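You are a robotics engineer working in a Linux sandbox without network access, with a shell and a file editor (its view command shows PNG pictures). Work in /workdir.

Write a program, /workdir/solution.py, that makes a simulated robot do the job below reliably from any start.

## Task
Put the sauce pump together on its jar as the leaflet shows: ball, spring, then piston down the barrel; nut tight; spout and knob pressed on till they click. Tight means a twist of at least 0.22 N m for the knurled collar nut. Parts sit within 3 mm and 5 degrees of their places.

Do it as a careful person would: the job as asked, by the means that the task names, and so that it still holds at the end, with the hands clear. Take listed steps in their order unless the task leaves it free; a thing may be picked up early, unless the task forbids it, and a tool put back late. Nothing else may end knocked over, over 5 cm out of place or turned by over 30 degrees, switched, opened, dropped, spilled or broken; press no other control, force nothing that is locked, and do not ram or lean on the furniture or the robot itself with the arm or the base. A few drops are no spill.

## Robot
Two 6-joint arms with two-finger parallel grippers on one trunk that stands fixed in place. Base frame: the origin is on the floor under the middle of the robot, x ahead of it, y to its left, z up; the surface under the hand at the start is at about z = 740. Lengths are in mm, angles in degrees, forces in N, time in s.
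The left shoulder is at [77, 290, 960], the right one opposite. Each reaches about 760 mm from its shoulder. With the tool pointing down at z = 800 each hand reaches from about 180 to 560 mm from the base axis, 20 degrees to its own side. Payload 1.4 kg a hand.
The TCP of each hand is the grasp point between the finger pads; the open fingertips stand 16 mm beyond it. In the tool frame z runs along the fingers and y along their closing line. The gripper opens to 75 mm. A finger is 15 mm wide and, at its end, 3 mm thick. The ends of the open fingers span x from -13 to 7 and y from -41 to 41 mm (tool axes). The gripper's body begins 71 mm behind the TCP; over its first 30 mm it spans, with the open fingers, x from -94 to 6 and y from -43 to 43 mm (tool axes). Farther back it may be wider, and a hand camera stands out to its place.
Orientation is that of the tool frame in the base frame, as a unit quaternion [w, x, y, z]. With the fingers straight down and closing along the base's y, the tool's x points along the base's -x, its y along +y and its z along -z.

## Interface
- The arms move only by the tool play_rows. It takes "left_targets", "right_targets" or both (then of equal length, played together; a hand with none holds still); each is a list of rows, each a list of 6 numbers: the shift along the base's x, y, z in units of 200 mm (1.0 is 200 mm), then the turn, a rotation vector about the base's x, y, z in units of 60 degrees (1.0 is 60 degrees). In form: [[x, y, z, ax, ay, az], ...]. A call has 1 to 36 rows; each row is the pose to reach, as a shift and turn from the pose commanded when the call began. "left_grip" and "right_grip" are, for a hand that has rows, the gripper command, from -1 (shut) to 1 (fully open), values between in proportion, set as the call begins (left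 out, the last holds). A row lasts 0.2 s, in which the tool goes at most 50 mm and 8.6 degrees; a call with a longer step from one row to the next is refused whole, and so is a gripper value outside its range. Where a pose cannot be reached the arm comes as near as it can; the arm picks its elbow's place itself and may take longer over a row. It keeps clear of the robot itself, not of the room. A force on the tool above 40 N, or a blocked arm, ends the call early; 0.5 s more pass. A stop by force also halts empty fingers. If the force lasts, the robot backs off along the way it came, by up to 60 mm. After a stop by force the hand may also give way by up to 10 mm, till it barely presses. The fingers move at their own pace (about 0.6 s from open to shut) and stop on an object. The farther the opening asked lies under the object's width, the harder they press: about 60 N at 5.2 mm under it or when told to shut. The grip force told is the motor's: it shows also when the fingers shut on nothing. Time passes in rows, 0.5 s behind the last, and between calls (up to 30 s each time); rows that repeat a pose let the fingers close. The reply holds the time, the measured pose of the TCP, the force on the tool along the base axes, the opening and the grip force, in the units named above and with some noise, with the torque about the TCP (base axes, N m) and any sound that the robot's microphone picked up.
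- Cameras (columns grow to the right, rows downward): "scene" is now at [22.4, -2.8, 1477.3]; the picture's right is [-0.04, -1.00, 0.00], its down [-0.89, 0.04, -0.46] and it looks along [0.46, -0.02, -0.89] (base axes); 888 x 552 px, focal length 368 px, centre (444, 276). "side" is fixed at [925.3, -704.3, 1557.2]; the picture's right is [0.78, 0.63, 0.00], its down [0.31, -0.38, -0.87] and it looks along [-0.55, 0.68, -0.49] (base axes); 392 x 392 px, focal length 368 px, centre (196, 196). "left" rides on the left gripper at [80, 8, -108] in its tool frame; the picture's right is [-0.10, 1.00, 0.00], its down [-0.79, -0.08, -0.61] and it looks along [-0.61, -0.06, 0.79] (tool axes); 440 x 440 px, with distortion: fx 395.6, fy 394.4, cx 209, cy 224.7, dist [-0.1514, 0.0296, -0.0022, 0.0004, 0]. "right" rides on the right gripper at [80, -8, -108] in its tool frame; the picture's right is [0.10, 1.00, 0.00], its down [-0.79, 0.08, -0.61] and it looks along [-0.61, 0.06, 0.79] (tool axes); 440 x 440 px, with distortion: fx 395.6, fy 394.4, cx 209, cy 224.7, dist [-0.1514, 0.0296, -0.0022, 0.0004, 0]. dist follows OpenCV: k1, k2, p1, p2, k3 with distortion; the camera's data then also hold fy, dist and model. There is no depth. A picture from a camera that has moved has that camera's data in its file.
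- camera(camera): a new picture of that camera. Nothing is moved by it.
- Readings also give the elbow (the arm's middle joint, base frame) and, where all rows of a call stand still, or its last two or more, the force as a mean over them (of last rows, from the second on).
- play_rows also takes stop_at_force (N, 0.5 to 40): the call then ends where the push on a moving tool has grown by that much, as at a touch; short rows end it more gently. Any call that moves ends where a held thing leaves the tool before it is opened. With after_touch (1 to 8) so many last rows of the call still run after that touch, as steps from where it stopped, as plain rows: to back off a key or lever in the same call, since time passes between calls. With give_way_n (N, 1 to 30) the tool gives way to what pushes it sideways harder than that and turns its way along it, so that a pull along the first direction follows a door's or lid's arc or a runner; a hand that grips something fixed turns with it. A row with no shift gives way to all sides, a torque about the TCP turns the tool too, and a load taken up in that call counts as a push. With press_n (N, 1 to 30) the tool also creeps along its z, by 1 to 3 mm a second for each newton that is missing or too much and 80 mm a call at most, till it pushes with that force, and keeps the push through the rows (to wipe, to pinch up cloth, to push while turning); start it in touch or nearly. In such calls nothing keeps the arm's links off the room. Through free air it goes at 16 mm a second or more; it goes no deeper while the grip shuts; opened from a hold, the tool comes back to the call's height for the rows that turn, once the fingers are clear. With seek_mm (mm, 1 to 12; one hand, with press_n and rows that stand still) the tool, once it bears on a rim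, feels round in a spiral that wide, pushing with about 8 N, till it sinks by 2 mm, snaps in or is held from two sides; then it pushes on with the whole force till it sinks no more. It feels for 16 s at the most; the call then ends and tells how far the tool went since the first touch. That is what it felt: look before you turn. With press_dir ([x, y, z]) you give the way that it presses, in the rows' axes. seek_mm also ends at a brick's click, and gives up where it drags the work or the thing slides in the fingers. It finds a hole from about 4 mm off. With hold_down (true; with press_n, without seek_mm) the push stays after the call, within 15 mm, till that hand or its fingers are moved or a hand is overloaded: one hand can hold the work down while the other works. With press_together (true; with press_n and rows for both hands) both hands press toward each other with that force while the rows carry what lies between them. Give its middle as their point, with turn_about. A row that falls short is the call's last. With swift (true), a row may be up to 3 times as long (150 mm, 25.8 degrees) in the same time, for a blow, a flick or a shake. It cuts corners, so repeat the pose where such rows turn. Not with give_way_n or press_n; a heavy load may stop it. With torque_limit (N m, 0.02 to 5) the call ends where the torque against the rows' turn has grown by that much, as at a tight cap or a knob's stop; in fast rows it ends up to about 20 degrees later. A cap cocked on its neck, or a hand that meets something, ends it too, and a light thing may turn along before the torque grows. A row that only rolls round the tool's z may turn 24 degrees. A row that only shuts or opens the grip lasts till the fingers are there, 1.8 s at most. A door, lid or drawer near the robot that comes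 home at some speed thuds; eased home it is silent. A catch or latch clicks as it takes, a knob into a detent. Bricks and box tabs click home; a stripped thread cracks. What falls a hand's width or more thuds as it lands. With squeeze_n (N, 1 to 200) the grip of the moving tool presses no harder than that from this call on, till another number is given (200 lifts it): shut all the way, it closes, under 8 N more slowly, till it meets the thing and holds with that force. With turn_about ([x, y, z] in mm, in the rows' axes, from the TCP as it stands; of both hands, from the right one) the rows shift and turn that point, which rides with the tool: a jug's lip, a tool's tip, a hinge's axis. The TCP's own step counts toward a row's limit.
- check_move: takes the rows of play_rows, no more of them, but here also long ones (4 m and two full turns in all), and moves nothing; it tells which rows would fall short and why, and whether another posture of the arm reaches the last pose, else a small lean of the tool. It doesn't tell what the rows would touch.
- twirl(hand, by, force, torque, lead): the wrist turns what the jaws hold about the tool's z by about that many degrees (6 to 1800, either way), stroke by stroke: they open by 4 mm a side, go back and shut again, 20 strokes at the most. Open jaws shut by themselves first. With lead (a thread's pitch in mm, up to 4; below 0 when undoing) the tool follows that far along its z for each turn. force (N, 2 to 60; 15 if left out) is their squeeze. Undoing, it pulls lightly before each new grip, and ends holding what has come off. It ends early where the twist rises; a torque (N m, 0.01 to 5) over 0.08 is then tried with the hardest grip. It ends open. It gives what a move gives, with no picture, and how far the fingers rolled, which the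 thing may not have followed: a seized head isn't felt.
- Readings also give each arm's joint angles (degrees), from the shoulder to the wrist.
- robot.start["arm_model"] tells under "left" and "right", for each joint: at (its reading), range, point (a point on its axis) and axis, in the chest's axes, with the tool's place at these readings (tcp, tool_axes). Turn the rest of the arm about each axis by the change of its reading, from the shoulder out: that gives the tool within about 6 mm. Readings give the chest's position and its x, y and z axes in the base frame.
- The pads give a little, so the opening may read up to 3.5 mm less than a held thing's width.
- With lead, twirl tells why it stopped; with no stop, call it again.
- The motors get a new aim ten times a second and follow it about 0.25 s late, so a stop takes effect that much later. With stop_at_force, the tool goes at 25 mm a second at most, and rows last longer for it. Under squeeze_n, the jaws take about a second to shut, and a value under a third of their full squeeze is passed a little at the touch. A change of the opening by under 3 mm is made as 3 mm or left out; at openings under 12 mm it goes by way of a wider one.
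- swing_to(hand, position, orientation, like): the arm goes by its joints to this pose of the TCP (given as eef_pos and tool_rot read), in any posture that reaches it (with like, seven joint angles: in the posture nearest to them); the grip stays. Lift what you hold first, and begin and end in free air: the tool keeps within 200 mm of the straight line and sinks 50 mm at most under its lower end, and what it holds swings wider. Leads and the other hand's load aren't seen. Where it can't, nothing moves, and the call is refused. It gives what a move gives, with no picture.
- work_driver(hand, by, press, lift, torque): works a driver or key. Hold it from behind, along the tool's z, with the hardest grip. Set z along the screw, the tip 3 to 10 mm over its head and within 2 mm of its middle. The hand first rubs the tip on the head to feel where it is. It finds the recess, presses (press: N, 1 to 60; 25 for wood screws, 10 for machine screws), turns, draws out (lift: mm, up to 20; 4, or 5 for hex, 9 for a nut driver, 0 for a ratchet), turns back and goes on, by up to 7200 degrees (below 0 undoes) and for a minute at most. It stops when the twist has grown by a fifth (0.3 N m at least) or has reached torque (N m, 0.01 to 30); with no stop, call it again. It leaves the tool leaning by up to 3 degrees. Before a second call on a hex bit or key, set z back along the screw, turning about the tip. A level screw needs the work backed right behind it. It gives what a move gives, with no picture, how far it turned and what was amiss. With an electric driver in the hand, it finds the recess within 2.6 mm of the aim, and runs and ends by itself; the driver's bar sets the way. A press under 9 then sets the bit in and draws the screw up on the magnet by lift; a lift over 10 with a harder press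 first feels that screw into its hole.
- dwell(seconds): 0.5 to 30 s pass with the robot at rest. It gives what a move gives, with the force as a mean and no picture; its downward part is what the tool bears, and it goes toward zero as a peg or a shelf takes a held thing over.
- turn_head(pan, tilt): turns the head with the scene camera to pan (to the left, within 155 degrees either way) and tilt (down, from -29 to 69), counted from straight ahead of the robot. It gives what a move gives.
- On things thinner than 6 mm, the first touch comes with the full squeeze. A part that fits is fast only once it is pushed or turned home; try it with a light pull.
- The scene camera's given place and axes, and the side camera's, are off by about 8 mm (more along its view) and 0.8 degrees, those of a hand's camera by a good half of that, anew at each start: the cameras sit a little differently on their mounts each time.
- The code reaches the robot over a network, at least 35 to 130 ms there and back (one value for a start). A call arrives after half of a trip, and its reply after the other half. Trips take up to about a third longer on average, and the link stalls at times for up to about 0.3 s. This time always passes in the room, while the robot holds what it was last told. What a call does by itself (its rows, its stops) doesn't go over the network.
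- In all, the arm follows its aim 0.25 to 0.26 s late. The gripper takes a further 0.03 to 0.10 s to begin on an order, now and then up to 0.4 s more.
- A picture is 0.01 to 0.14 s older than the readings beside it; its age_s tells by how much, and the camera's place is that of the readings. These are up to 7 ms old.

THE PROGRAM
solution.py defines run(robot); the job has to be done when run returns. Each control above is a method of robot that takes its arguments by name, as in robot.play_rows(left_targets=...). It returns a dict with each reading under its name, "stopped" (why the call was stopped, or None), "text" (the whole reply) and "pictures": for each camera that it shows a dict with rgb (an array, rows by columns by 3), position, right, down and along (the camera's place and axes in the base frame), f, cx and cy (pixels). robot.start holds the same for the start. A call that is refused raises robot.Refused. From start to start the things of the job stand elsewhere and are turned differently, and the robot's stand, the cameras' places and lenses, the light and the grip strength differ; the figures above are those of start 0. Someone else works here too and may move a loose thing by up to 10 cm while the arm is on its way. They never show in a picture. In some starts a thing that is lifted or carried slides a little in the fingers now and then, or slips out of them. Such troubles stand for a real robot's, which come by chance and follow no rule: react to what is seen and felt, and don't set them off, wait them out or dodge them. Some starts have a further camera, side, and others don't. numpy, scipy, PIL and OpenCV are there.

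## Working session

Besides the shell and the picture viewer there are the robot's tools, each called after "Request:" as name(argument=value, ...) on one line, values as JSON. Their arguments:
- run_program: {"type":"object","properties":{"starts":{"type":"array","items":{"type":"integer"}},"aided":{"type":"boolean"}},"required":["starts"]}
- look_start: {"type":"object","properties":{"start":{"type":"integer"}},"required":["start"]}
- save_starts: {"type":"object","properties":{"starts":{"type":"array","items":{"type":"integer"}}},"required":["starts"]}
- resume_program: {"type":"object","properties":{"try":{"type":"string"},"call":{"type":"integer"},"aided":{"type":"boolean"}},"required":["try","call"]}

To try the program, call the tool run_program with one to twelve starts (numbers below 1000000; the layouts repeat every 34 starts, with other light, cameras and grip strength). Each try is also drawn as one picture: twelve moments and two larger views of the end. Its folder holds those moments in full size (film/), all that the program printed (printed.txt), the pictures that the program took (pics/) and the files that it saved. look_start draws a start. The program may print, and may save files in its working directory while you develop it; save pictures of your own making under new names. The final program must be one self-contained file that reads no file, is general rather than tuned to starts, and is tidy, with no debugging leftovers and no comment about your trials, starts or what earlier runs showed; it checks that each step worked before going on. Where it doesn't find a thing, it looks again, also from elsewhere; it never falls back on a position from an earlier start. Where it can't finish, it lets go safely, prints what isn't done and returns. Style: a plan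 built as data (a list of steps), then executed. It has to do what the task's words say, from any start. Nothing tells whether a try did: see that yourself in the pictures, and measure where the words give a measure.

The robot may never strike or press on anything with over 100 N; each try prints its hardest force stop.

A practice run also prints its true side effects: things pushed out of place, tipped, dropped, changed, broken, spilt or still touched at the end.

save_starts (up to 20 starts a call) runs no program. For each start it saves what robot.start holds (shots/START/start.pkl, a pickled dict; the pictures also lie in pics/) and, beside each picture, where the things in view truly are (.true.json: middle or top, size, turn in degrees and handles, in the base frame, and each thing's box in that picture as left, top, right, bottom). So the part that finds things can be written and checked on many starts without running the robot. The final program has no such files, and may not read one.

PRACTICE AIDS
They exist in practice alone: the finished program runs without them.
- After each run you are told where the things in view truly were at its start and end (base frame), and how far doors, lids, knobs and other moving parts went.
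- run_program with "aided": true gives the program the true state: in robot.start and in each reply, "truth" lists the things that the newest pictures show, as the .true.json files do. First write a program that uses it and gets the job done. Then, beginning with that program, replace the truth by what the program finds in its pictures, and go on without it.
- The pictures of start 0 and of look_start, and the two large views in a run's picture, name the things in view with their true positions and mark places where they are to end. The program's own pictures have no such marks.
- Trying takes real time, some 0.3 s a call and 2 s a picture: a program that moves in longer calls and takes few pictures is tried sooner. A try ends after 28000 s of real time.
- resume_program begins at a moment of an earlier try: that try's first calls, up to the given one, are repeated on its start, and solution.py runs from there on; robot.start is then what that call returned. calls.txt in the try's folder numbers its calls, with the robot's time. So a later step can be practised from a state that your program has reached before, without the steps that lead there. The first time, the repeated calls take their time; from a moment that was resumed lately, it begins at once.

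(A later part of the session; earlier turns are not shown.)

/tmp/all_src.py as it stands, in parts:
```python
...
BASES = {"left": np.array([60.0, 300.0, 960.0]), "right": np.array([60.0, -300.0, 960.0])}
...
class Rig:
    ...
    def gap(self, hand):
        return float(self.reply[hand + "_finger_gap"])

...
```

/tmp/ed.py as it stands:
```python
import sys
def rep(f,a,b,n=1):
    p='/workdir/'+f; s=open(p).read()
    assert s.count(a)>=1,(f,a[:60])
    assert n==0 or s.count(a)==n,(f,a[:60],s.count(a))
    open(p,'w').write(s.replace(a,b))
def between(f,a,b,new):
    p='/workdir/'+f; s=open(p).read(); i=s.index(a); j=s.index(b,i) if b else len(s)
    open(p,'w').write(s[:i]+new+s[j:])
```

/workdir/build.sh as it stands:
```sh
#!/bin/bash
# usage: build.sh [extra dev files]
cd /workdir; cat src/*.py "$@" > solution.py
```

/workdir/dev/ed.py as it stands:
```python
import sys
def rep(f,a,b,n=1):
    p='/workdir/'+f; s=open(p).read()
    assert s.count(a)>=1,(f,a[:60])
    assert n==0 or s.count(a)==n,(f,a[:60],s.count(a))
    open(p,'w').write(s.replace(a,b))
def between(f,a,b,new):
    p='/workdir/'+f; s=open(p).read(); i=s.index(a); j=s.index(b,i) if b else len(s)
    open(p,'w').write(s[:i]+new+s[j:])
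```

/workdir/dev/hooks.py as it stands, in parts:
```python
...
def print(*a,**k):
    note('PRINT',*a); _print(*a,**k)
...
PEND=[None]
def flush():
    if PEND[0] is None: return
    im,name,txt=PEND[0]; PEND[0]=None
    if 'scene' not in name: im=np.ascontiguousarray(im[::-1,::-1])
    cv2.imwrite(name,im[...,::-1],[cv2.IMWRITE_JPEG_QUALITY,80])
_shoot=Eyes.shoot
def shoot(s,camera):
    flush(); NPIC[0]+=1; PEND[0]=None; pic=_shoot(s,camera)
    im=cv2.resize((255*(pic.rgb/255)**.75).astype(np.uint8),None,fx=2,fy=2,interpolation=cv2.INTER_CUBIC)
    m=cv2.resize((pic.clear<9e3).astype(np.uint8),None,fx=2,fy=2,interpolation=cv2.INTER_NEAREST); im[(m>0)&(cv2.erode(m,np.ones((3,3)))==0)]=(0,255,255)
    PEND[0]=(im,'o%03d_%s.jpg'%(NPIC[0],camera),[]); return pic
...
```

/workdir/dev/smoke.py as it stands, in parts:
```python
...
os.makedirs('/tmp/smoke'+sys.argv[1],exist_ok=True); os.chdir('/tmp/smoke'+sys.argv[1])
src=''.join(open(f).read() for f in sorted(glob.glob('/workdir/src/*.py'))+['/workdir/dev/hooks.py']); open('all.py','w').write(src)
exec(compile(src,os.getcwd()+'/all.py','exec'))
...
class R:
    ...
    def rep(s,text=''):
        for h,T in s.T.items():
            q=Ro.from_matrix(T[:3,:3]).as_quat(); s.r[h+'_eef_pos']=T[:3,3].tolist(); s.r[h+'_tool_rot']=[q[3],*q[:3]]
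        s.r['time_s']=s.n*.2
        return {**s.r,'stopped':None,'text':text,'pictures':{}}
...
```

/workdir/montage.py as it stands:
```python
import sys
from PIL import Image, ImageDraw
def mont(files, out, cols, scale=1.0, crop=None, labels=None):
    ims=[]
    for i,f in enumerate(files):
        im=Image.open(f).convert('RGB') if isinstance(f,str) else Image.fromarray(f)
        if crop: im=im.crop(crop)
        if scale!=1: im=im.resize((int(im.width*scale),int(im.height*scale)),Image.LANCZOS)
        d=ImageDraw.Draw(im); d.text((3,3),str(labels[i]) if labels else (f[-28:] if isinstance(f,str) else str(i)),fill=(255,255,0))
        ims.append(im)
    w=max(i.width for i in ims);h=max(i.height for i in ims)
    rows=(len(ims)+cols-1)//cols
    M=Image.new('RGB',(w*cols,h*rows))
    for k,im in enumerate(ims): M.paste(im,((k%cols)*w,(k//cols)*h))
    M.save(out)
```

```bash
cd /workdir && awk '/STEP 9/,/STEP 10/' runs/025_start11/log.txt | grep -vE "pic .* scene" | cut -c1-150 | head -90
```

```text
[391] #### STEP 9 press the spout on, over the label t 780.1 real 1282
[392] == spout right 0.39 lean 20.0 w 26 to piston
[396] pic 102 right board 0.87/0 spout 0.89/4
[398] pic 103 right board 0.84/0 spout 0.83/1
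[403] at grasp spout [-0.2  1.1  0.6  0.1  0.2  0. ]
[404] gap 24.6 49.4
[406] pic 104 right board 0.84/0
[406] load right 0.8 0.83
[406] pic 104 right spout 0.80/19
[406] in hand [-1.2  0.1  1.7  0.4  1.1 -0.3] 24.6
[416] pic 105 right lid 0.92/1 board 0.92/1 nut 0.85/1 ring 0.83/1 piston 0.86/0 tee 0.76/2 peg 0.89/1
[416] load right 0.8 0.8
[416] pic 105 right spout 0.80/18
[417] pic 106 left lid 0.84/8 board 0.91/3 nut 0.88/9 bush 0.82/1 piston 0.80/2 knob 0.82/0
[417] load left 0.78 0.8
[417] pic 106 left !spout 0.78/56
[417] in hand [-2.6  0.2  3.3  0.2  0.9 -0.7] 24.6
[417] miss [ 2.5  2.2 19.7 -0.5  0.6  0.3]
[423] pic 107 right lid 0.91/3 board 0.92/2 nut 0.86/1 ring 0.83/0 piston 0.83/2 tee 0.80/1 peg 0.88/0
[423] load right 0.83 0.84
[423] pic 107 right spout 0.83/8
[424] pic 108 left lid 0.86/6 board 0.91/1 nut 0.89/3 bush 0.81/2 piston 0.84/3 knob 0.83/1
[424] load left 0.65 0.84
[424] pic 108 left !spout 0.84/30
[424] in hand [-3.1  0.3  4.3  0.1  0.7 -0.7] 24.6
[424] miss [-0.1  1.9  1.7  0.2 -0.1  0.2]
[430] pic 109 right lid 0.91/1 board 0.92/2 nut 0.87/0 ring 0.82/1 piston 0.82/0 tee 0.75/0 peg 0.88/0
[430] load right 0.81 0.81
[430] pic 109 right spout 0.81/2
[431] pic 110 left lid 0.87/4 board 0.91/1 nut 0.90/3 bush 0.82/2 piston 0.79/1 knob 0.82/1
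[431] load left 0.67 0.87
[431] pic 110 left spout 0.87/21
[431] in hand [-1.2  0.5  1.3  3.6  1.6  9.8] 24.6
[431] miss [ -1.5  -1.8   2.5  -0.5   1.2 -11. ]
[437] pic 111 right lid 0.85/1 board 0.91/0 nut 0.56/1 ring 0.88/1 !piston 0.44/1 peg 0.89/1
[437] load right 0.52 0.54
[437] pic 111 right !spout 0.52/15
[438] pic 112 left lid 0.86/5 board 0.90/1 nut 0.87/3 bush 0.84/1 piston 0.83/3 knob 0.82/0
[438] load left 0.88 0.88
[438] pic 112 left spout 0.88/23
[438] in hand [-1.7 -0.1  1.6  2.4  0.1  4.3] 24.6
[438] miss [ 0.9  0.6  1.2  0.4 -1.4  5.5]
[444] pic 113 right lid 0.88/6 board 0.92/1 nut 0.69/1 ring 0.86/1 peg 0.88/0
[444] load right 0.53 0.84
[444] pic 113 right spout 0.84/5
[445] pic 114 left lid 0.85/3 board 0.90/1 nut 0.88/3 bush 0.84/2 piston 0.84/2 knob 0.81/0
[445] load left 0.66 0.7
[445] pic 114 left spout 0.66/17
[445] in hand [-3.4  0.3  4.1 -0.2 -0.1 -0.6] 24.6
[446] entry [-2.   0.1  7.4 -1.1  1.1  5.2] [-4.8 -5.  -2.7] drop 0.0
[447] down [-2.2  1.4  0.5  0.5  0.   0.2] [1.3 1.7 2.4]
[448] press 6 [-0.9  1.2 -0.8 -0.   0.2 -0.1] [-1.4 -2.   3.8]
[449] press 10 [-0.8  0.5 -1.6  0.   0.2 -0.1] [ 1.3  0.3 10.2]
[450] press 14 [-0.5 -0.3 -2.4 -0.1  0.4 -0. ] [ 0.8  1.  13.5]
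[451] REPLY play_rows None heard: snap
[451] press 18 [ 0.9 -0.5 -4.3 -0.7  0.5 -0. ] [ 0.  -0.4 14.6]
[452] pressed [-1.8  1.  -0.8  0.1 -0.1 -0.1] [ 1.5  0.8 -0.1]
[455] pic 115 right lid 0.92/1 board 0.92/1 nut 0.88/1 ring 0.80/0 spout 0.89/11 tee 0.82/1 peg 0.88/1 leaflet 0.92/1
[456] pic 116 left lid 0.87/4 board 0.90/1 nut 0.88/2 bush 0.83/2 !spout 0.87/45 piston 0.71/21 knob 0.83/1
[456] seated spout [-2.   0.2 -1.8 -1.   0.2 -0. ]
[456] TRUTH spout [333.0, -30.0, 970.0] [949.0, 992.0] yaw -31.0 tilt 1 belief [336.5 -25.3 970.4] 950.86 -30.86 0.76
[456] #### STEP 10 press the knob on t 912.1 real 1513
```

```bash
cd /workdir && for s in 2 7 11 33; do echo "--- $s"; grep -E "entry|wiggle|\] down|press|stroke " runs/025_start$s/log.txt | grep -v STEP | cut -c1-100 | sed -E 's/ +/ /g' | awk '/stroke/{last=$0; next} {if(last){print last; last=""}; print}' ; done | head -150
```

```text
--- 2
[69] entry [ -0.9 -1. 1. 0.5 1.5 -180. ] [-1. 1. -1.3] drop 0.0
[106] entry [ 0.7 0.3 90.8 -0.8 -1.7 -144. ] [-1.7 0.6 0.8] drop 1.5
[107] down [ 1.2 0.3 0.5 -0.2 -0.2 -143.9] [ 1.1 -0.6 0.1]
[148] entry [ -1.4 -0.9 101.4 0.9 0.6 47.9] [-1.7 1. -0.4] drop 104.0
[180] entry [-0.6 0.2 77.3 1.4 0.8 23.8] [-2. 0.1 -0.2] drop 44.0
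[181] down [-0.3 0.4 42.3 0.5 0.2 23.7] [ 1.4 -2. 1.2]
[221] entry [-0.2 -0.4 12.2 1.7 1.1 84. ] [-0.5 0.9 -1. ] drop 0.0
[222] down [ 0.2 -0.4 -0.1 0.1 0.1 83.9] [ 1.8 -0.5 2.9]
[251] entry [-0.7 0.2 62. 1.4 1. 72.1] [-0.5 0.1 1.1] drop 0.0
[252] down [-0.8 0.5 0.3 0.2 0.2 72.1] [ 0.4 -0.5 2.1]
[291] entry [ 0.5 0.2 68.7 -0.6 -1.9 -36.3] [-0.5 -0.5 0.5] drop 0.0
[292] down [ 0.2 -1.6 0.3 0. 0.2 -36. ] [ 1.6 -0.3 0.9]
[367] stroke 0.21 [ 0. 36. 47.] 55.5 21.9 [-0.1 -1.9 -0.1]
[399] entry [ 0. 0.4 8.6 -0.9 -0.1 -0.1] [-1.4 -1. 0.6] drop 0.0
[400] down [-1.3 0.3 1.4 0.3 -0.2 -0. ] [1.3 1.9 2.1]
[401] press 6 [ 0.9 -0.7 -0.5 -0.3 0.1 0.1] [-1.3 -1.5 4. ]
[402] press 10 [ 1.4 -1. -1.3 -0.4 0.1 0.1] [-0.2 -2.3 8.3]
[403] press 14 [ 2.7 -1.9 -3. -0.9 0.4 0.2] [-1.3 -1.8 11.6]
[404] press 18 [ 3.8 -2.5 -5. -1.2 0.6 0.2] [ 0.2 1.3 17.2]
[405] pressed [ 1.2 -0.7 -0.1 -0.1 -0. 0.1] [-0.9 -2.3 0.1]
[444] entry [ -0.5 0.8 0.7 1.1 2.2 131.9] [-1.9 1.3 -0.3] drop 0.0
[445] press 6 [ -0.7 -1.1 -0. 0.3 0.6 132.1] [ 1.2 -0.6 6.2]
[446] press 10 [ -0.9 -1.5 -0.4 0.2 0.2 132.1] [ 1.9 -0.5 9.9]
[447] press 14 [ -0.6 -1.2 -1.1 0.3 0.6 132. ] [-0.8 1.4 11.9]
[448] press 18 [ -0.7 -1.6 -2.1 0.3 0.7 131.9] [ 0.9 -0.1 17.5]
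[449] pressed [ -0.3 -1. -0.3 0.1 0.3 131.8] [ 0.6 -0.3 0.2]
--- 7
[84] entry [ 0.8 -1.5 0.9 -1.2 0.9 179.9] [-2.1 1.5 -1.1] drop 0.0
[126] entry [ -1.3 1.3 89.2 1.7 -1.5 -35.7] [-2.4 1.7 -1.4] drop 0.0
[127] down [ -0.5 0.8 -0.1 0.1 -0.1 -35.9] [ 1.1 -0.5 2. ]
[171] entry [ 0.3 -0.5 102.1 1. -0.1 -84.1] [ 0.4 -1.2 1.1] drop 104.0
[225] entry [ -0.5 -1.2 82.2 1. 0.1 -167.9] [0.8 0.5 1.5] drop 45.5
[226] down [ 1.1 -0.7 45.4 -0. -0.3 -168. ] [ 1. 0.1 -0.1]
[260] entry [ -1.2 -0.3 13.1 2. -0.3 -12.4] [-0.4 0.6 0.7] drop 0.0
[261] down [ -0.6 -0.7 -0. 0.4 0. -12.3] [ 1.5 -1.2 2. ]
[305] entry [ 1.1 0.5 61.8 1.9 -0.3 -0.4] [-0.8 1. -0.7] drop 0.0
[306] down [ 0.3 0.6 0.1 -0.2 0.1 0. ] [ 1. -1.4 2.8]
[353] entry [-1.2 -1.1 68.1 1.8 -1.3 12. ] [-0.1 -1.1 1.4] drop 0.0
[354] down [-0.6 -0.3 0.4 0.1 0.1 11.9] [1.7 0.7 1.9]
[430] stroke 0.11 [ 0. 59.] 54.0 28.2 [-0.2 -3.8 1.9]
[473] entry [-0.6 -0.5 8.4 -0.9 -0.9 -0.1] [0.7 2.8 0.5] drop 0.0
[474] down [-1.9 -0.7 0.8 0.1 0. -0.3] [0.6 2.7 3.2]
[475] press 6 [ 0.3 0.4 -0.9 -0.2 -0.1 -0.1] [1.7 1.1 7.3]
[476] press 10 [ 1.2 0.2 -2.1 -0.5 -0.3 0.1] [ 0.7 -0.1 8.8]
[477] press 14 [ 2.5 1.4 -3.8 -0.7 -0.5 0.1] [ 0. 0.3 13.9]
[478] press 18 [ 4. 2.1 -5.6 -1.2 -1. 0.2] [-0.3 -1.7 16.1]
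[479] pressed [ 1.3 0.2 0.5 -0.2 -0.2 -0. ] [-1.4 -1.6 -1.3]
[522] entry [ 0.4 0.1 1. -0.8 -0.8 35.9] [-0.3 0.7 -0.6] drop 0.0
[523] press 6 [ 0.2 0.2 -0.6 -0.3 -0.4 35.9] [1. 1.3 7.5]
[524] press 10 [ 1.5 0.6 -1.8 -0.4 -0.5 36. ] [-0.1 -1.6 8.1]
[525] press 14 [ 2.2 1.1 -3.5 -0.7 -0.8 36. ] [ 0.1 1.3 13.5]
[526] press 18 [ 3. 1.6 -4.8 -0.9 -0.9 36. ] [-0.6 0.2 17.3]
[527] press 23 [ 3.7 2.8 -9. -1.4 -1.6 36. ] [-1.6 -1.6 19.7]
[528] pressed [ 0.2 -0.9 -0.5 -0. -0.1 36. ] [-0.8 -0.6 0.1]
--- 11
[76] entry [ 0.1 0. 1.3 0.3 1.2 179.8] [ 0.4 -0.2 0.3] drop 0.0
[77] down [ -0.1 0.2 0. 0.1 0.3 179.9] [ 2.6 -2.1 2.6]
[133] entry [ 1.3 0.8 91.2 -1.2 -1.3 36.1] [ 0. 1.6 -1.6] drop 8.0
[134] down [ 1.4 0.4 6.4 -0.3 -0.3 36.1] [0.5 0.2 0.1]
[168] entry [ 0.8 -0.2 105.6 -0.3 -0.3 144.1] [0.3 0.2 0.8] drop 105.5
[197] entry [ 0.6 -0.1 76.2 -1.1 -1. -144.1] [-3. 1.5 -1.4] drop 44.0
[198] down [ 0.2 -0.1 39.2 -0.5 -0.4 -144.1] [ 1. -2.2 0.5]
[237] entry [ 0. 0.6 13.8 0.7 -1.1 -72.1] [0. 0.2 1.2] drop 0.0
[238] down [ 0.1 -0.5 -0.3 0.1 -0.2 -72.2] [1.2 2.6 1.6]
[271] entry [ 0.6 -1.4 63.8 0.5 -0.8 -72.1] [-0.4 -2.6 -0.8] drop 0.0
[272] down [ -0.7 -0.8 0.3 -0. -0.2 -72.3] [2.6 2.3 2.4]
[312] entry [ 1.3 -0.5 68.5 1.3 -0.3 -24.1] [-0.2 -1.1 -0.9] drop 0.0
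[313] down [ 0.2 0.1 0.8 0.1 -0.1 -24.2] [2. 1.9 1.6]
[388] stroke 0.31 [ 0. 54.] 54.6 29.4 [-1.9 -0.1 0.3]
[446] entry [-2. 0.1 7.4 -1.1 1.1 5.2] [-4.8 -5. -2.7] drop 0.0
[447] down [-2.2 1.4 0.5 0.5 0. 0.2] [1.3 1.7 2.4]
[448] press 6 [-0.9 1.2 -0.8 -0. 0.2 -0.1] [-1.4 -2. 3.8]
[449] press 10 [-0.8 0.5 -1.6 0. 0.2 -0.1] [ 1.3 0.3 10.2]
[450] press 14 [-0.5 -0.3 -2.4 -0.1 0.4 -0. ] [ 0.8 1. 13.5]
[451] press 18 [ 0.9 -0.5 -4.3 -0.7 0.5 -0. ] [ 0. -0.4 14.6]
[452] pressed [-1.8 1. -0.8 0.1 -0.1 -0.1] [ 1.5 0.8 -0.1]
[494] entry [ -1.3 0.5 0.5 -1.4 0.3 -120.1] [-3.9 -2.4 -1.3] drop 0.0
[495] press 6 [ -0.1 0.2 -0.7 -0. 0. -120.3] [1.6 1. 6.7]
[496] press 10 [ -0.1 -0.5 -1.1 -0.1 0.3 -120.2] [-0.8 1.5 9.6]
[497] press 14 [ 0.2 -0.8 -2.2 -0.3 0.4 -120.1] [-0.9 -0.5 11. ]
[498] press 18 [ 1. -1.1 -4.1 -0.7 0.5 -120.1] [-1.8 -1.1 15. ]
[499] pressed [ -0.2 0.4 -0.6 -0.2 0. -120.3] [-2.1 -1.1 -1.8]
--- 33
[93] entry [ 0.8 -1. 1. -1.1 0.9 -179.8] [-1.6 1.4 -0.2] drop 0.0
[94] down [ -0.4 1.1 -0.1 -0.3 -0. -180. ] [ 2. -1.5 1.7]
[131] entry [-1. 0.7 91.1 1.5 -1.2 -0. ] [ 3.3 -2.3 0.6] drop 3.0
[132] down [-0.1 0.4 2.6 -0.1 -0.2 -0.1] [ 2.4 -2.1 3. ]
[165] entry [ 0.2 0.4 104.5 0.2 -0.1 -24.2] [ 3.1 -2. 1.2] drop 105.5
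[207] entry [ -1.1 0.5 76.5 1.3 -0.9 -36. ] [-4.6 4.1 -3.1] drop 44.0
[208] down [ -0.7 0.3 40. 0.4 -0.3 -35.7] [ 1.9 -1.5 0.7]
[303] entry [ -1.1 0.3 13.3 1.8 -0.2 -12.2] [-2.5 -1.9 -0.8] drop 0.0
[304] down [ 0.7 0.3 -1.1 -0. -0.2 -12.2] [-0.5 -0.1 0.5]
[347] entry [ 1.8 -0.6 63.6 1. -0.8 24. ] [ 0.5 -0.5 0.8] drop 0.0
[348] down [ 0.4 1.4 0.3 0.2 -0.3 24.1] [ 2. -0.1 3.1]
[391] entry [ 0.8 0.7 71.9 0.3 0.8 35.9] [-0.2 1.9 2.6] drop 0.0
[392] down [ 0.9 -0.1 0.5 0. 0.4 35.8] [1.8 3.6 3. ]
[464] stroke 0.51 [ 0. 20. 26. 44.] 53.9 17.0 [ 0.5 -2.7 1.2]
[495] entry [-0.1 0.3 9. -1.2 -1.5 0.2] [0.6 1.4 1.4] drop 0.0
[496] down [-1. -0. 1.4 -0.1 0.2 -0. ] [1. 1.7 2.8]
[497] press 6 [ 1.4 1. -0.2 -0.3 -0.2 -0.1] [0.8 0. 4.5]
[498] press 10 [ 2.2 0.9 -1.4 -0.5 -0.1 0. ] [-3.3 -6.4 6. ]
[499] press 14 [ 2.4 1.5 -2.5 -0.7 -0.5 -0. ] [ 0. -0.5 12.9]
[500] press 18 [ 4.2 2.4 -4.6 -1.1 -0.7 0.1] [ 0.3 0.6 16.8]
[501] pressed [ 1.5 1. 0.4 -0.3 -0.2 -0.2] [-1.5 -1.9 -1.3]
[537] entry [ -0.1 -0.8 0.3 -0.6 -1. -120.1] [-0.9 -0.2 0.2] drop 0.0
[538] press 6 [ 1.4 0.5 -1.9 -0.4 -0.3 -120. ] [-1.6 -0.2 3.4]
[539] press 10 [ 1.5 0.8 -2.8 -0.4 -0.3 -120. ] [-1.9 -1.3 7.2]
[540] press 14 [ 2.2 1.7 -4.1 -0.5 -0.6 -120. ] [ 0.1 -0.6 11.3]
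[541] press 18 [ 2.9 2.5 -5.3 -0.7 -0.9 -120. ] [-1. -1. 14.5]
[542] press 23 [ 3.7 2.7 -8.3 -1.1 -1.3 -119.9] [-2.2 -2.1 17.8]
[543] pressed [ 1. 0.1 -1.3 -0.1 -0.3 -120. ] [-0.8 -0.7 -2.6]
```

```bash
cd /workdir && python3 - <<'EOF'
from montage import mont
import glob
fs=[glob.glob('runs/025_start11/o%03d_*.jpg'%i)[0] for i in (103,104,107,106,108,116)]
mont(fs,'v/a.png',3,0.9,crop=(140,180,740,780))
EOF
```

```text
(no output)
```

View /workdir/v/a.png

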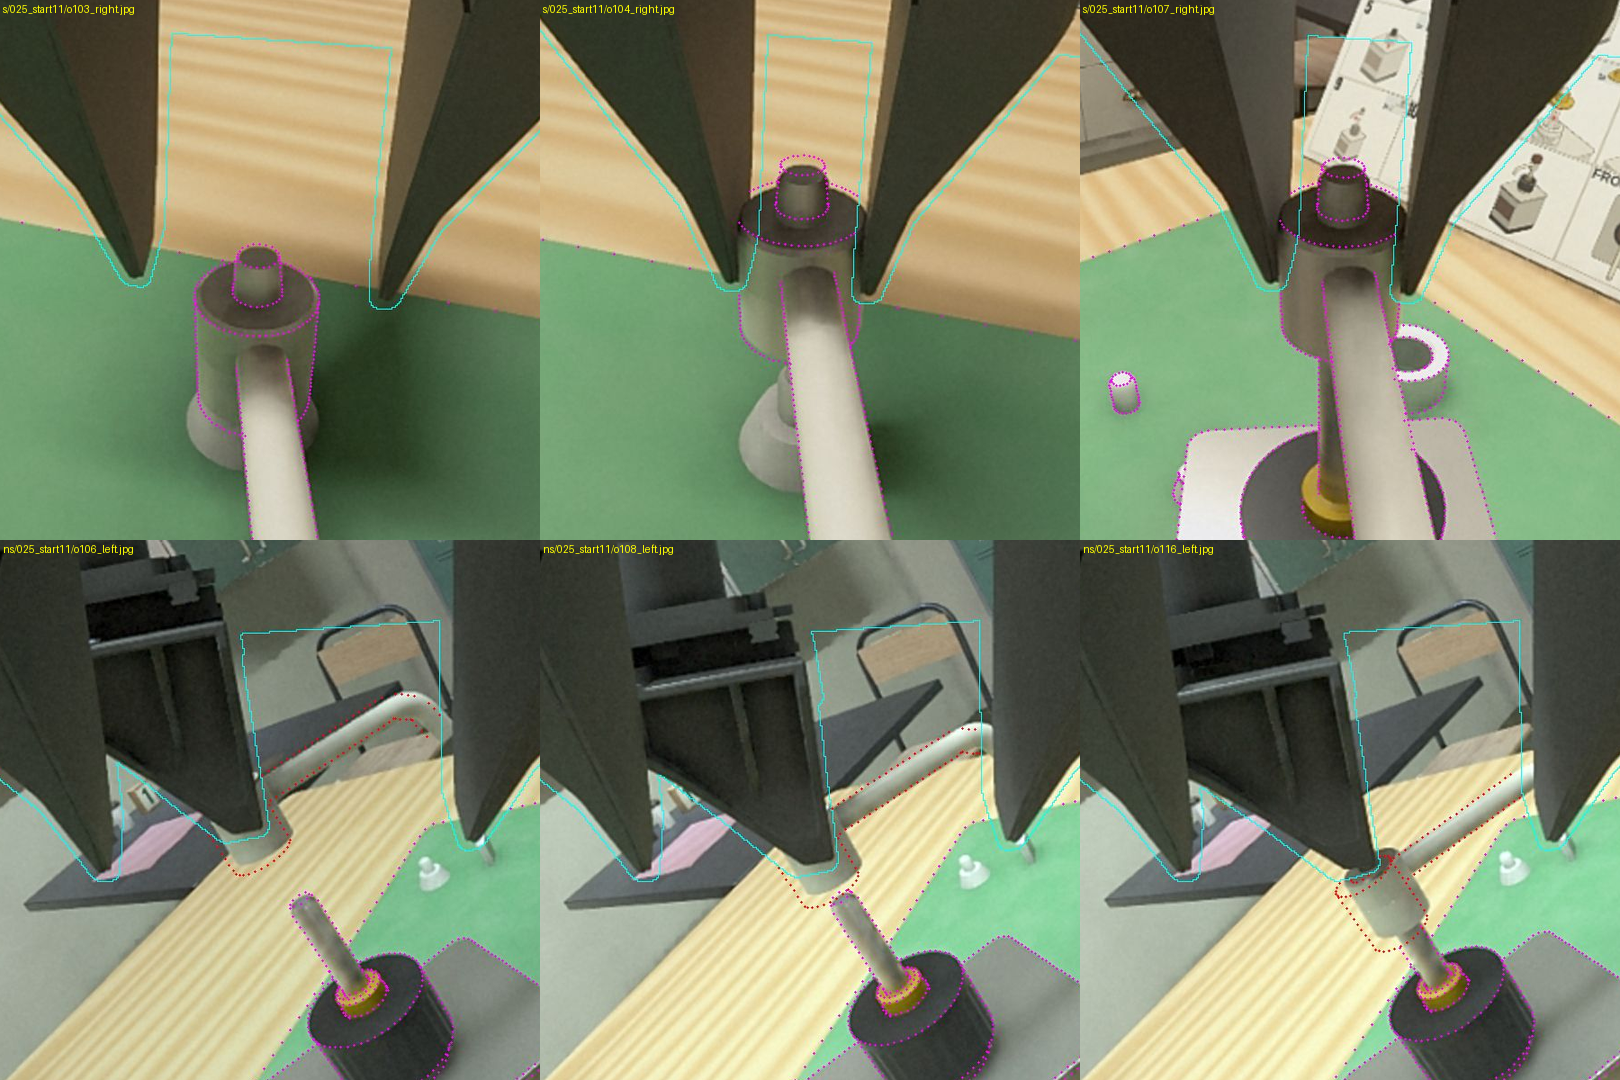

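```bash
cd /workdir && cat > dev/stats.py <<'EOF'
import sys,re,glob,numpy as np,collections
S=collections.defaultdict(list); H=collections.defaultdict(list)
for d in sum([glob.glob(f'/workdir/runs/{a}*/log.txt') for a in sys.argv[1:]],[]):
    hand=part=None; L=open(d).read().split('\n'); last=None
    for i,l in enumerate(L):
        w=l.split()
        if len(w)>3 and w[1]=='==' : part,hand=w[2:4]
        if 'in hand' in l: last=l[l.index('hand')+5:]
        if ' entry ' in l and last: H[part].append(re.sub(r' +',' ',last[:last.index(']')+1])); last=None
        if len(w)>4 and w[1]=='pic':
            for n,m,s in re.findall(r'(\S+) (\d\.\d+)/(\d+)',l):
                kind=('own' if w[3]==hand else 'other') if ' load ' in L[i-1] and n.lstrip('!')==part else 'scene' if w[3]=='scene' else 'free'
                S[n.lstrip('!'),kind].append((float(m),int(s),n[0]=='!'))
for n in sorted({k[0] for k in S}):
    print(n.ljust(8),' | '.join('%s n%d m%.2f s%.1f/%d rej%d'%(k,len(v),np.mean(v[:,0]),np.mean(v[:,1]),np.percentile(v[:,1],90),v[:,2].sum()) for k in('own','other','free','scene') if (n,k) in S for v in [np.array(S[n,k])]))
if len(sys.argv)<3:
  for n,v in H.items(): print(n,*v[:4])
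EOF
python3 dev/stats.py 025
python3 - <<'EOF'
exec(open('/workdir/dev/ed.py').read())
rep('dev/hooks.py',"    flush(); NPIC[0]+=1; PEND[0]=None; pic=_shoot(s,camera)\n","""    flush(); NPIC[0]+=1; PEND[0]=None; pic=_shoot(s,camera); b=s.belief
    with open('rec.pkl','ab') as f: pickle.dump(dict(n=NPIC[0],camera=camera,keys=b.keys,value=b.value,holder=b.holder,links=b.links,motors=b.motors,P=b.P.astype(np.float32),sure=s.sure,gain=pic.gain,gaps={h:s.rig.gap(h) for h in BASES}),f)
""")
EOF
./build.sh dev/hooks.py; python3 dev/smoke.py 16 /workdir/runs/024_start16/cp01_*.pkl | tail -3
```

```text
ball     free n30 m0.78 s4.7/7 rej2 | scene n13 m0.81 s7.3/14 rej0
barrel   own n17 m0.87 s4.4/16 rej1 | other n10 m0.83 s5.9/9 rej0 | free n143 m0.85 s2.2/5 rej1 | scene n33 m0.83 s3.2/6 rej0
board    free n355 m0.87 s0.8/2 rej0 | scene n58 m0.93 s1.6/5 rej0
bush     own n14 m0.87 s0.4/1 rej0 | other n10 m0.83 s2.7/5 rej0 | free n171 m0.83 s1.9/3 rej1 | scene n34 m0.85 s1.5/3 rej0
jar      free n63 m0.86 s5.7/8 rej2 | scene n44 m0.89 s4.6/10 rej2
knob     own n14 m0.81 s1.1/2 rej0 | other n10 m0.82 s3.0/6 rej0 | free n145 m0.84 s2.0/5 rej0 | scene n39 m0.88 s0.5/1 rej0
leaflet  free n40 m0.93 s1.5/2 rej0 | scene n42 m0.94 s0.4/1 rej0
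lid      own n15 m0.87 s5.9/1 rej1 | other n11 m0.88 s4.4/7 rej0 | free n238 m0.84 s3.2/8 rej0 | scene n44 m0.91 s1.2/2 rej0
nut      own n17 m0.86 s1.8/1 rej0 | other n13 m0.86 s4.3/10 rej0 | free n176 m0.88 s1.3/3 rej0 | scene n33 m0.90 s0.5/1 rej0
peg      free n101 m0.86 s1.1/2 rej0 | scene n53 m0.88 s0.3/1 rej0
piston   own n17 m0.89 s2.6/8 rej0 | other n10 m0.88 s1.1/3 rej0 | free n214 m0.81 s3.4/6 rej9 | scene n26 m0.85 s1.0/3 rej0
ring     free n115 m0.87 s1.4/3 rej0 | scene n32 m0.90 s0.3/1 rej0
spout    own n16 m0.74 s5.9/16 rej1 | other n12 m0.78 s18.8/29 rej2 | free n130 m0.82 s6.0/14 rej3 | scene n34 m0.86 s1.1/2 rej0
spring   own n13 m0.54 s3.2/7 rej8 | other n9 m0.34 s4.2/7 rej9 | free n40 m0.78 s1.3/3 rej3 | scene n19 m0.83 s0.8/2 rej1
tee      free n92 m0.81 s1.3/2 rej0 | scene n51 m0.85 s1.4/2 rej0
lid [-1.1 0. -1. 0.1 -0.2 -0.1] [-0. 0.1 3.8 -0.2 -0.3 2.9] [-1. -0. 0.2 -0.1 -0.2 0.3] [-1. 0.1 -0.4 0. -0.1 -0.2]
barrel [-0.9 -0.2 -0.2 0.2 0.2 -0.2] [ 0.4 0.2 -0.1 0. 0.2 0.1] [ 2.9 -0.3 0.3 -0. -1.7 -0.3] [ 0.3 0. -0.7 0. -0.2 -0. ]
ball [ 0.8 -0. 0. 0. -0.1 -0.2] [ 0.2 0. 0.6 0. -0.1 -0. ] [-0. -0. -0.5 0. -0.2 -0.1] [ 0.1 0. -0.5 0. -0.2 -0. ]
spring [-0.2 -0. 0.6 -0. -0.7 -0.2] [-0.5 -0.1 -0.1 -0.4 -1.8 -0.6] [-1. -0.1 0.3 0.1 -1.7 -0.1] [ 0.9 0.1 -0.3 -0.1 0.2 -0. ]
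piston [-0.9 0.1 0.4 0.1 -0.4 -0.3] [-0.2 0.1 -0.2 0.1 -0.1 0. ] [-1.6 -0.4 -0. 0.1 -0.3 -0.3] [ 0.3 -0.1 0.5 -0.4 0.7 0.3]
bush [-0.4 0.1 0.5 0. 0.5 -0.1] [ 0.1 0.2 -1.7 -0.4 0. -0. ] [-1.1 -0.1 0. -0. 0.2 -0.1] [ 0.9 -0. -0.4 -0.1 0.1 0.1]
nut [-1. -0.1 0.5 0.3 -0.4 -0.2] [ 0.7 0.1 -1. -0.2 0. 0.1] [ 2.2 -0. 3.6 -0.3 -0. 0.1] [ 0.1 -0. -0.4 -0.1 0.1 -0.2]
spout [-2.2 -0. 1.1 0.5 0.3 -0.2] [-1.3 -0.5 0.1 -2.8 -0.8 -4.5] [-3.4 0.3 4.1 -0.2 -0.1 -0.6] [-1. -0.3 -0.1 -1. -0.8 -0.7]
knob [ 1.2 -0. 0.3 0.3 0. -0.2] [-1.1 -0.2 -1.6 -0.2 0.3 0. ] [-0.4 -0.4 0.1 1.2 -2.6 -0.6] [ 1. -0. -1.3 -0.3 -0. -0. ]
== lid left 0.75 lean 10.0 w 42.6 to jar;== barrel left 2.07 lean 28.0 w 42 to lid;== ball left 1.09 lean 20.0 w 15 to barrel;== spring left 0.37 lean 20.0 w 23 to barrel;== piston right 7.23 lean 129.0 w 12 to None;== piston right 1.81 lean 88.0 w 12 to barrel;== bush left 2.48 lean 28.0 w 21 to barrel;== nut left 0.71 lean 28.0 w 55.8 to lid;== strokes left lean 35.0 156.0 height 9.0;== spout right 0.39 lean 0.0 w 26 to None;== spout left 1.48 lean 35.0 w 26 to piston;== knob right 2.11 lean 35.0 w 35.8 to spout;END t 482.0 real 52;
The pump is together.
```

Request:
run_program(starts=[115,118,120,132,134,107,124,128], aided=true)

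```text
start 115: the program ran to its end; ended at 1093 s after 547 calls; force stops 0; side effects: none; picture: runs/026_start115/film.png
truly, at the start (base frame, mm): sauce pump jar middle [357.0, 45.0, 810.0], turned -112.0 degrees; pump lid middle [421.0, 435.0, 766.0], turned -174.0 degrees; pump barrel middle [536.0, 13.0, 805.0], turned 152.0 degrees; steel valve ball middle [335.0, 254.0, 772.0], turned -93.0 degrees; pump spring middle [540.0, 204.0, 782.0], turned 107.0 degrees; pump piston middle [205.0, 146.0, 748.0], turned 94.0 degrees; yellow guide bush middle [377.0, -82.0, 762.0], turned 14.0 degrees; knurled collar nut middle [264.0, -337.0, 762.0], turned -160.0 degrees; pump spout middle [441.0, -237.0, 779.0], turned -73.0 degrees; brown pump knob middle [246.0, -168.0, 760.0], turned -36.0 degrees; green pump board middle [407.0, 90.0, 759.0], turned -93.0 degrees
truly, at the end (base frame, mm): sauce pump jar middle [357.0, 45.0, 810.0], turned -112.0 degrees; pump lid middle [358.0, 45.0, 878.0], turned 67.0 degrees; pump barrel middle [357.0, 45.0, 849.0], turned 139.0 degrees; pump spring middle [358.0, 44.0, 850.0], turned 74.0 degrees; pump piston middle [357.0, 45.0, 925.0], turned 171.0 degrees; yellow guide bush middle [358.0, 45.0, 910.0], turned -9.0 degrees; knurled collar nut middle [358.0, 45.0, 898.0], turned -62.0 degrees; pump spout middle [318.0, 61.0, 971.0], turned -112.0 degrees; brown pump knob middle [357.0, 45.0, 993.0], turned -11.0 degrees
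The pump is together.

start 118: the program ran to its end; ended at 1230 s after 618 calls; force stops 0; side effects: none; picture: runs/026_start118/film.png
truly, at the start (base frame, mm): sauce pump jar middle [450.0, 17.0, 810.0], turned 169.0 degrees; pump lid middle [427.0, 453.0, 766.0], turned -126.0 degrees; pump barrel middle [379.0, 257.0, 805.0], turned -109.0 degrees; steel valve ball middle [312.0, 270.0, 772.0], turned -90.0 degrees; pump spring middle [513.0, 292.0, 782.0], turned 153.0 degrees; pump piston middle [601.0, -14.0, 749.0], turned 82.0 degrees; yellow guide bush middle [257.0, 223.0, 762.0], turned 18.0 degrees; knurled collar nut middle [274.0, -235.0, 765.0], turned 31.0 degrees; pump spout middle [439.0, -215.0, 779.0], turned -70.0 degrees; brown pump knob middle [305.0, -320.0, 756.0], turned 13.0 degrees; green pump board middle [391.0, 110.0, 759.0], turned -90.0 degrees
truly, at the end (base frame, mm): sauce pump jar middle [450.0, 17.0, 810.0], turned 169.0 degrees; pump lid middle [450.0, 18.0, 878.0], turned 168.0 degrees; pump barrel middle [451.0, 18.0, 849.0], turned -139.0 degrees; pump piston middle [451.0, 18.0, 925.0], turned -155.0 degrees; yellow guide bush middle [451.0, 18.0, 910.0], turned 33.0 degrees; knurled collar nut middle [450.0, 18.0, 898.0], turned 48.0 degrees; pump spout middle [459.0, 59.0, 971.0], turned 170.0 degrees; brown pump knob middle [451.0, 18.0, 993.0], turned 132.0 degrees
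lay the lid on the jar: the lid is not where it was
The pump is together.

start 120: the program ran to its end; ended at 1232 s after 606 calls; force stops 0; side effects: none; picture: runs/026_start120/film.png
truly, at the start (base frame, mm): sauce pump jar middle [403.0, -87.0, 810.0], turned -120.0 degrees; pump lid middle [478.0, 227.0, 766.0], turned -87.0 degrees; pump barrel middle [587.0, 295.0, 805.0], turned -118.0 degrees; steel valve ball middle [405.0, 71.0, 772.0], turned -87.0 degrees; pump spring middle [681.0, 78.0, 751.0], turned -86.0 degrees; pump piston middle [712.0, -271.0, 749.0], turned 76.0 degrees; yellow guide bush middle [473.0, -263.0, 762.0], turned 151.0 degrees; knurled collar nut middle [370.0, -370.0, 765.0], turned -66.0 degrees; pump spout middle [559.0, -406.0, 779.0], turned -67.0 degrees; brown pump knob middle [535.0, -328.0, 760.0], turned 49.0 degrees
truly, at the end (base frame, mm): sauce pump jar middle [403.0, -87.0, 810.0], turned -120.0 degrees; pump lid middle [403.0, -87.0, 878.0], turned -121.0 degrees; pump barrel middle [404.0, -87.0, 849.0], turned -173.0 degrees; pump spring middle [404.0, -87.0, 850.0], turned 90.0 degrees; pump piston middle [403.0, -87.0, 925.0], turned -164.0 degrees; yellow guide bush middle [404.0, -87.0, 910.0], turned 179.0 degrees; knurled collar nut middle [403.0, -87.0, 898.0], turned -37.0 degrees; pump spout middle [367.0, -66.0, 971.0], turned -119.0 degrees; brown pump knob middle [403.0, -87.0, 993.0], turned 80.0 degrees
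lay the lid on the jar: the lid is not where it was
put the spring down the barrel: the right arm was stopped: stopped in row 1 (left hand): the held thing left the tool; the commanded pose is now the measured one
The pump is together.

start 132: the program ran to its end; ended at 1624 s after 801 calls; force stops 0; side effects: none; picture: runs/026_start132/film.png
truly, at the start (base frame, mm): sauce pump jar middle [450.0, 83.0, 810.0], turned 159.0 degrees; pump lid middle [514.0, 395.0, 766.0], turned -6.0 degrees; pump barrel middle [529.0, 247.0, 805.0], turned -127.0 degrees; steel valve ball middle [415.0, 210.0, 772.0], turned -90.0 degrees; pump spring middle [346.0, -1.0, 782.0], turned 175.0 degrees; pump piston middle [712.0, -81.0, 749.0], turned -97.0 degrees; yellow guide bush middle [533.0, -46.0, 762.0], turned -19.0 degrees; knurled collar nut middle [433.0, -367.0, 765.0], turned -174.0 degrees; pump spout middle [546.0, -274.0, 779.0], turned -70.0 degrees; brown pump knob middle [363.0, -233.0, 760.0], turned -116.0 degrees; green pump board middle [495.0, 50.0, 759.0], turned -90.0 degrees
truly, at the end (base frame, mm): sauce pump jar middle [450.0, 83.0, 810.0], turned 159.0 degrees; pump lid middle [450.0, 83.0, 878.0], turned -22.0 degrees; pump piston middle [451.0, 83.0, 925.0], turned 21.0 degrees; yellow guide bush middle [451.0, 84.0, 910.0], turned -39.0 degrees; knurled collar nut middle [450.0, 83.0, 898.0], turned -130.0 degrees; pump spout middle [462.0, 124.0, 971.0], turned 164.0 degrees; brown pump knob middle [451.0, 83.0, 993.0], turned -80.0 degrees
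lay the lid on the jar: the lid is not where it was
put the spring down the barrel: the spring is not where it was
put the spring down the barrel: the fingers did not close on the spring
slide the bush down the rod: the fingers did not close on the bush
The pump is together.

start 134: the program ran to its end; ended at 787 s after 386 calls; force stops 0; side effects: none; picture: runs/026_start134/film.png
truly, at the start (base frame, mm): sauce pump jar middle [476.0, 50.0, 810.0], turned -177.0 degrees; pump lid middle [449.0, 468.0, 766.0], turned 124.0 degrees; pump barrel middle [505.0, 296.0, 805.0], turned 147.0 degrees; steel valve ball middle [315.0, 260.0, 772.0], turned -90.0 degrees; pump spring middle [366.0, 352.0, 782.0], turned -69.0 degrees; pump piston middle [611.0, 184.0, 749.0], turned -93.0 degrees; yellow guide bush middle [231.0, 200.0, 756.0], turned 159.0 degrees; knurled collar nut middle [372.0, -141.0, 765.0], turned 160.0 degrees; pump spout middle [446.0, -224.0, 779.0], turned -70.0 degrees; brown pump knob middle [265.0, -331.0, 756.0], turned 123.0 degrees; green pump board middle [395.0, 100.0, 759.0], turned -90.0 degrees; sauce pump leaflet middle [670.0, 422.0, 873.0], turned -91.0 degrees
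truly, at the end (base frame, mm): sauce pump jar middle [476.0, 50.0, 810.0], turned -177.0 degrees; pump lid middle [477.0, 50.0, 878.0], turned 3.0 degrees; pump barrel middle [477.0, 50.0, 849.0], turned 33.0 degrees; pump spring middle [476.0, 50.0, 850.0], turned -104.0 degrees; pump piston middle [613.0, 184.0, 749.0], turned -93.0 degrees; yellow guide bush middle [231.0, 200.0, 756.0], turned 160.0 degrees; knurled collar nut middle [372.0, -141.0, 765.0], turned 161.0 degrees; pump spout middle [446.0, -224.0, 779.0], turned -70.0 degrees; brown pump knob middle [265.0, -331.0, 756.0], turned 123.0 degrees
put the piston down the barrel: no grasp takes the piston to its place
put the piston down the barrel: no grasp takes the piston to its place
put the piston down the barrel: no grasp takes the piston to its place
put the piston down the barrel: no grasp takes the piston to its place
put the piston down the barrel: no grasp takes the piston to its place
put the piston down the barrel: no grasp takes the piston to its place
put the piston down the barrel: no grasp takes the piston to its place
not done: from put the piston down the barrel

start 107: the program ran to its end; ended at 328 s after 171 calls; force stops 0; side effects: none; picture: runs/026_start107/film.png
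truly, at the start (base frame, mm): sauce pump jar middle [389.0, -40.0, 810.0], turned 166.0 degrees; pump lid middle [374.0, 419.0, 766.0], turned 102.0 degrees; pump barrel middle [482.0, 311.0, 805.0], turned -101.0 degrees; steel valve ball middle [266.0, 215.0, 772.0], turned -91.0 degrees; pump spring middle [480.0, 209.0, 782.0], turned 176.0 degrees; pump piston middle [531.0, 171.0, 776.0], turned 16.0 degrees; yellow guide bush middle [181.0, 36.0, 756.0], turned 1.0 degrees; knurled collar nut middle [198.0, -275.0, 765.0], turned 180.0 degrees; pump spout middle [391.0, -271.0, 779.0], turned -71.0 degrees; brown pump knob middle [279.0, -342.0, 760.0], turned -147.0 degrees; green pump board middle [344.0, 54.0, 759.0], turned -91.0 degrees; sauce pump leaflet middle [646.0, 334.0, 873.0], turned -95.0 degrees
truly, at the end (base frame, mm): sauce pump jar middle [389.0, -40.0, 810.0], turned 166.0 degrees; pump lid middle [374.0, 419.0, 766.0], turned 102.0 degrees; pump barrel middle [482.0, 311.0, 805.0], turned -101.0 degrees; steel valve ball middle [266.0, 215.0, 772.0], turned -91.0 degrees; pump spring middle [480.0, 209.0, 782.0], turned 176.0 degrees; pump piston middle [531.0, 171.0, 776.0], turned 16.0 degrees; yellow guide bush middle [181.0, 36.0, 756.0], turned 1.0 degrees; knurled collar nut middle [198.0, -275.0, 765.0], turned 180.0 degrees; pump spout middle [391.0, -271.0, 779.0], turned -71.0 degrees; brown pump knob middle [279.0, -342.0, 760.0], turned -147.0 degrees; sauce pump leaflet middle [646.0, 334.0, 873.0], turned -95.0 degrees; green pump board middle [344.0, 54.0, 759.0], turned -91.0 degrees
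find the parts: the left arm was stopped: out of reach
CRASH

start 124: the program ran to its end; ended at 1287 s after 642 calls; force stops 0; side effects: pump knob is still touched; picture: runs/026_start124/film.png
truly, at the start (base frame, mm): sauce pump jar middle [473.0, 42.0, 810.0], turned 16.0 degrees; pump lid middle [552.0, 354.0, 766.0], turned 149.0 degrees; pump barrel middle [670.0, -193.0, 758.0], turned 83.0 degrees; steel valve ball middle [380.0, 156.0, 772.0], turned -92.0 degrees; pump spring middle [433.0, 151.0, 782.0], turned -165.0 degrees; pump piston middle [599.0, 122.0, 793.0], turned 5.0 degrees; yellow guide bush middle [298.0, 120.0, 757.0], turned 105.0 degrees; knurled collar nut middle [386.0, -258.0, 765.0], turned -12.0 degrees; pump spout middle [495.0, -332.0, 779.0], turned -72.0 degrees; brown pump knob middle [306.0, -350.0, 760.0], turned -165.0 degrees; green pump board middle [455.0, -6.0, 759.0], turned -92.0 degrees
truly, at the end (base frame, mm): sauce pump jar middle [473.0, 42.0, 810.0], turned 16.0 degrees; pump lid middle [477.0, 30.0, 886.0], turned -176.0 degrees; pump barrel middle [477.0, 30.0, 857.0], turned 109.0 degrees; pump piston middle [478.0, 28.0, 934.0], turned -21.0 degrees; yellow guide bush middle [477.0, 29.0, 918.0], turned -177.0 degrees; knurled collar nut middle [477.0, 30.0, 906.0], turned 1.0 degrees; pump spout middle [489.0, -14.0, 978.0], turned 14.0 degrees; brown pump knob middle [479.0, 25.0, 1001.0], turned -85.0 degrees; green pump board middle [455.0, -6.0, 759.0], turned -92.0 degrees; sauce pump leaflet middle [765.0, 215.0, 873.0], turned -89.0 degrees
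press the knob on: the right arm was stopped: stopped in row 7 (right hand): the arm was blocked; the commanded pose is now the measured one
press the knob on: the right arm was stopped: stopped in row 7 (right hand): the arm was blocked; the commanded pose is now the measured one
CRASH

start 128: the program ran to its end; ended at 1010 s after 512 calls; force stops 0; side effects: none; picture: runs/026_start128/film.png
truly, at the start (base frame, mm): sauce pump jar middle [305.0, 153.0, 810.0], turned 4.0 degrees; pump lid middle [480.0, 408.0, 766.0], turned -177.0 degrees; pump barrel middle [616.0, 29.0, 759.0], turned 103.0 degrees; steel valve ball middle [318.0, 281.0, 772.0], turned -91.0 degrees; pump spring middle [437.0, 515.0, 782.0], turned 120.0 degrees; pump piston middle [259.0, -28.0, 793.0], turned 36.0 degrees; yellow guide bush middle [536.0, -92.0, 762.0], turned 10.0 degrees; knurled collar nut middle [265.0, -160.0, 765.0], turned 62.0 degrees; pump spout middle [444.0, -204.0, 779.0], turned -71.0 degrees; brown pump knob middle [296.0, -244.0, 760.0], turned -164.0 degrees; green pump board middle [396.0, 121.0, 759.0], turned -91.0 degrees
truly, at the end (base frame, mm): sauce pump jar middle [305.0, 153.0, 810.0], turned 3.0 degrees; pump lid middle [305.0, 153.0, 878.0], turned -177.0 degrees; pump barrel middle [305.0, 153.0, 849.0], turned -136.0 degrees; pump piston middle [305.0, 152.0, 925.0], turned 58.0 degrees; yellow guide bush middle [305.0, 152.0, 910.0], turned 44.0 degrees; knurled collar nut middle [305.0, 153.0, 898.0], turned 86.0 degrees; pump spout middle [306.0, 110.0, 971.0], turned 2.0 degrees; brown pump knob middle [305.0, 152.0, 993.0], turned -119.0 degrees
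The pump is together.
```

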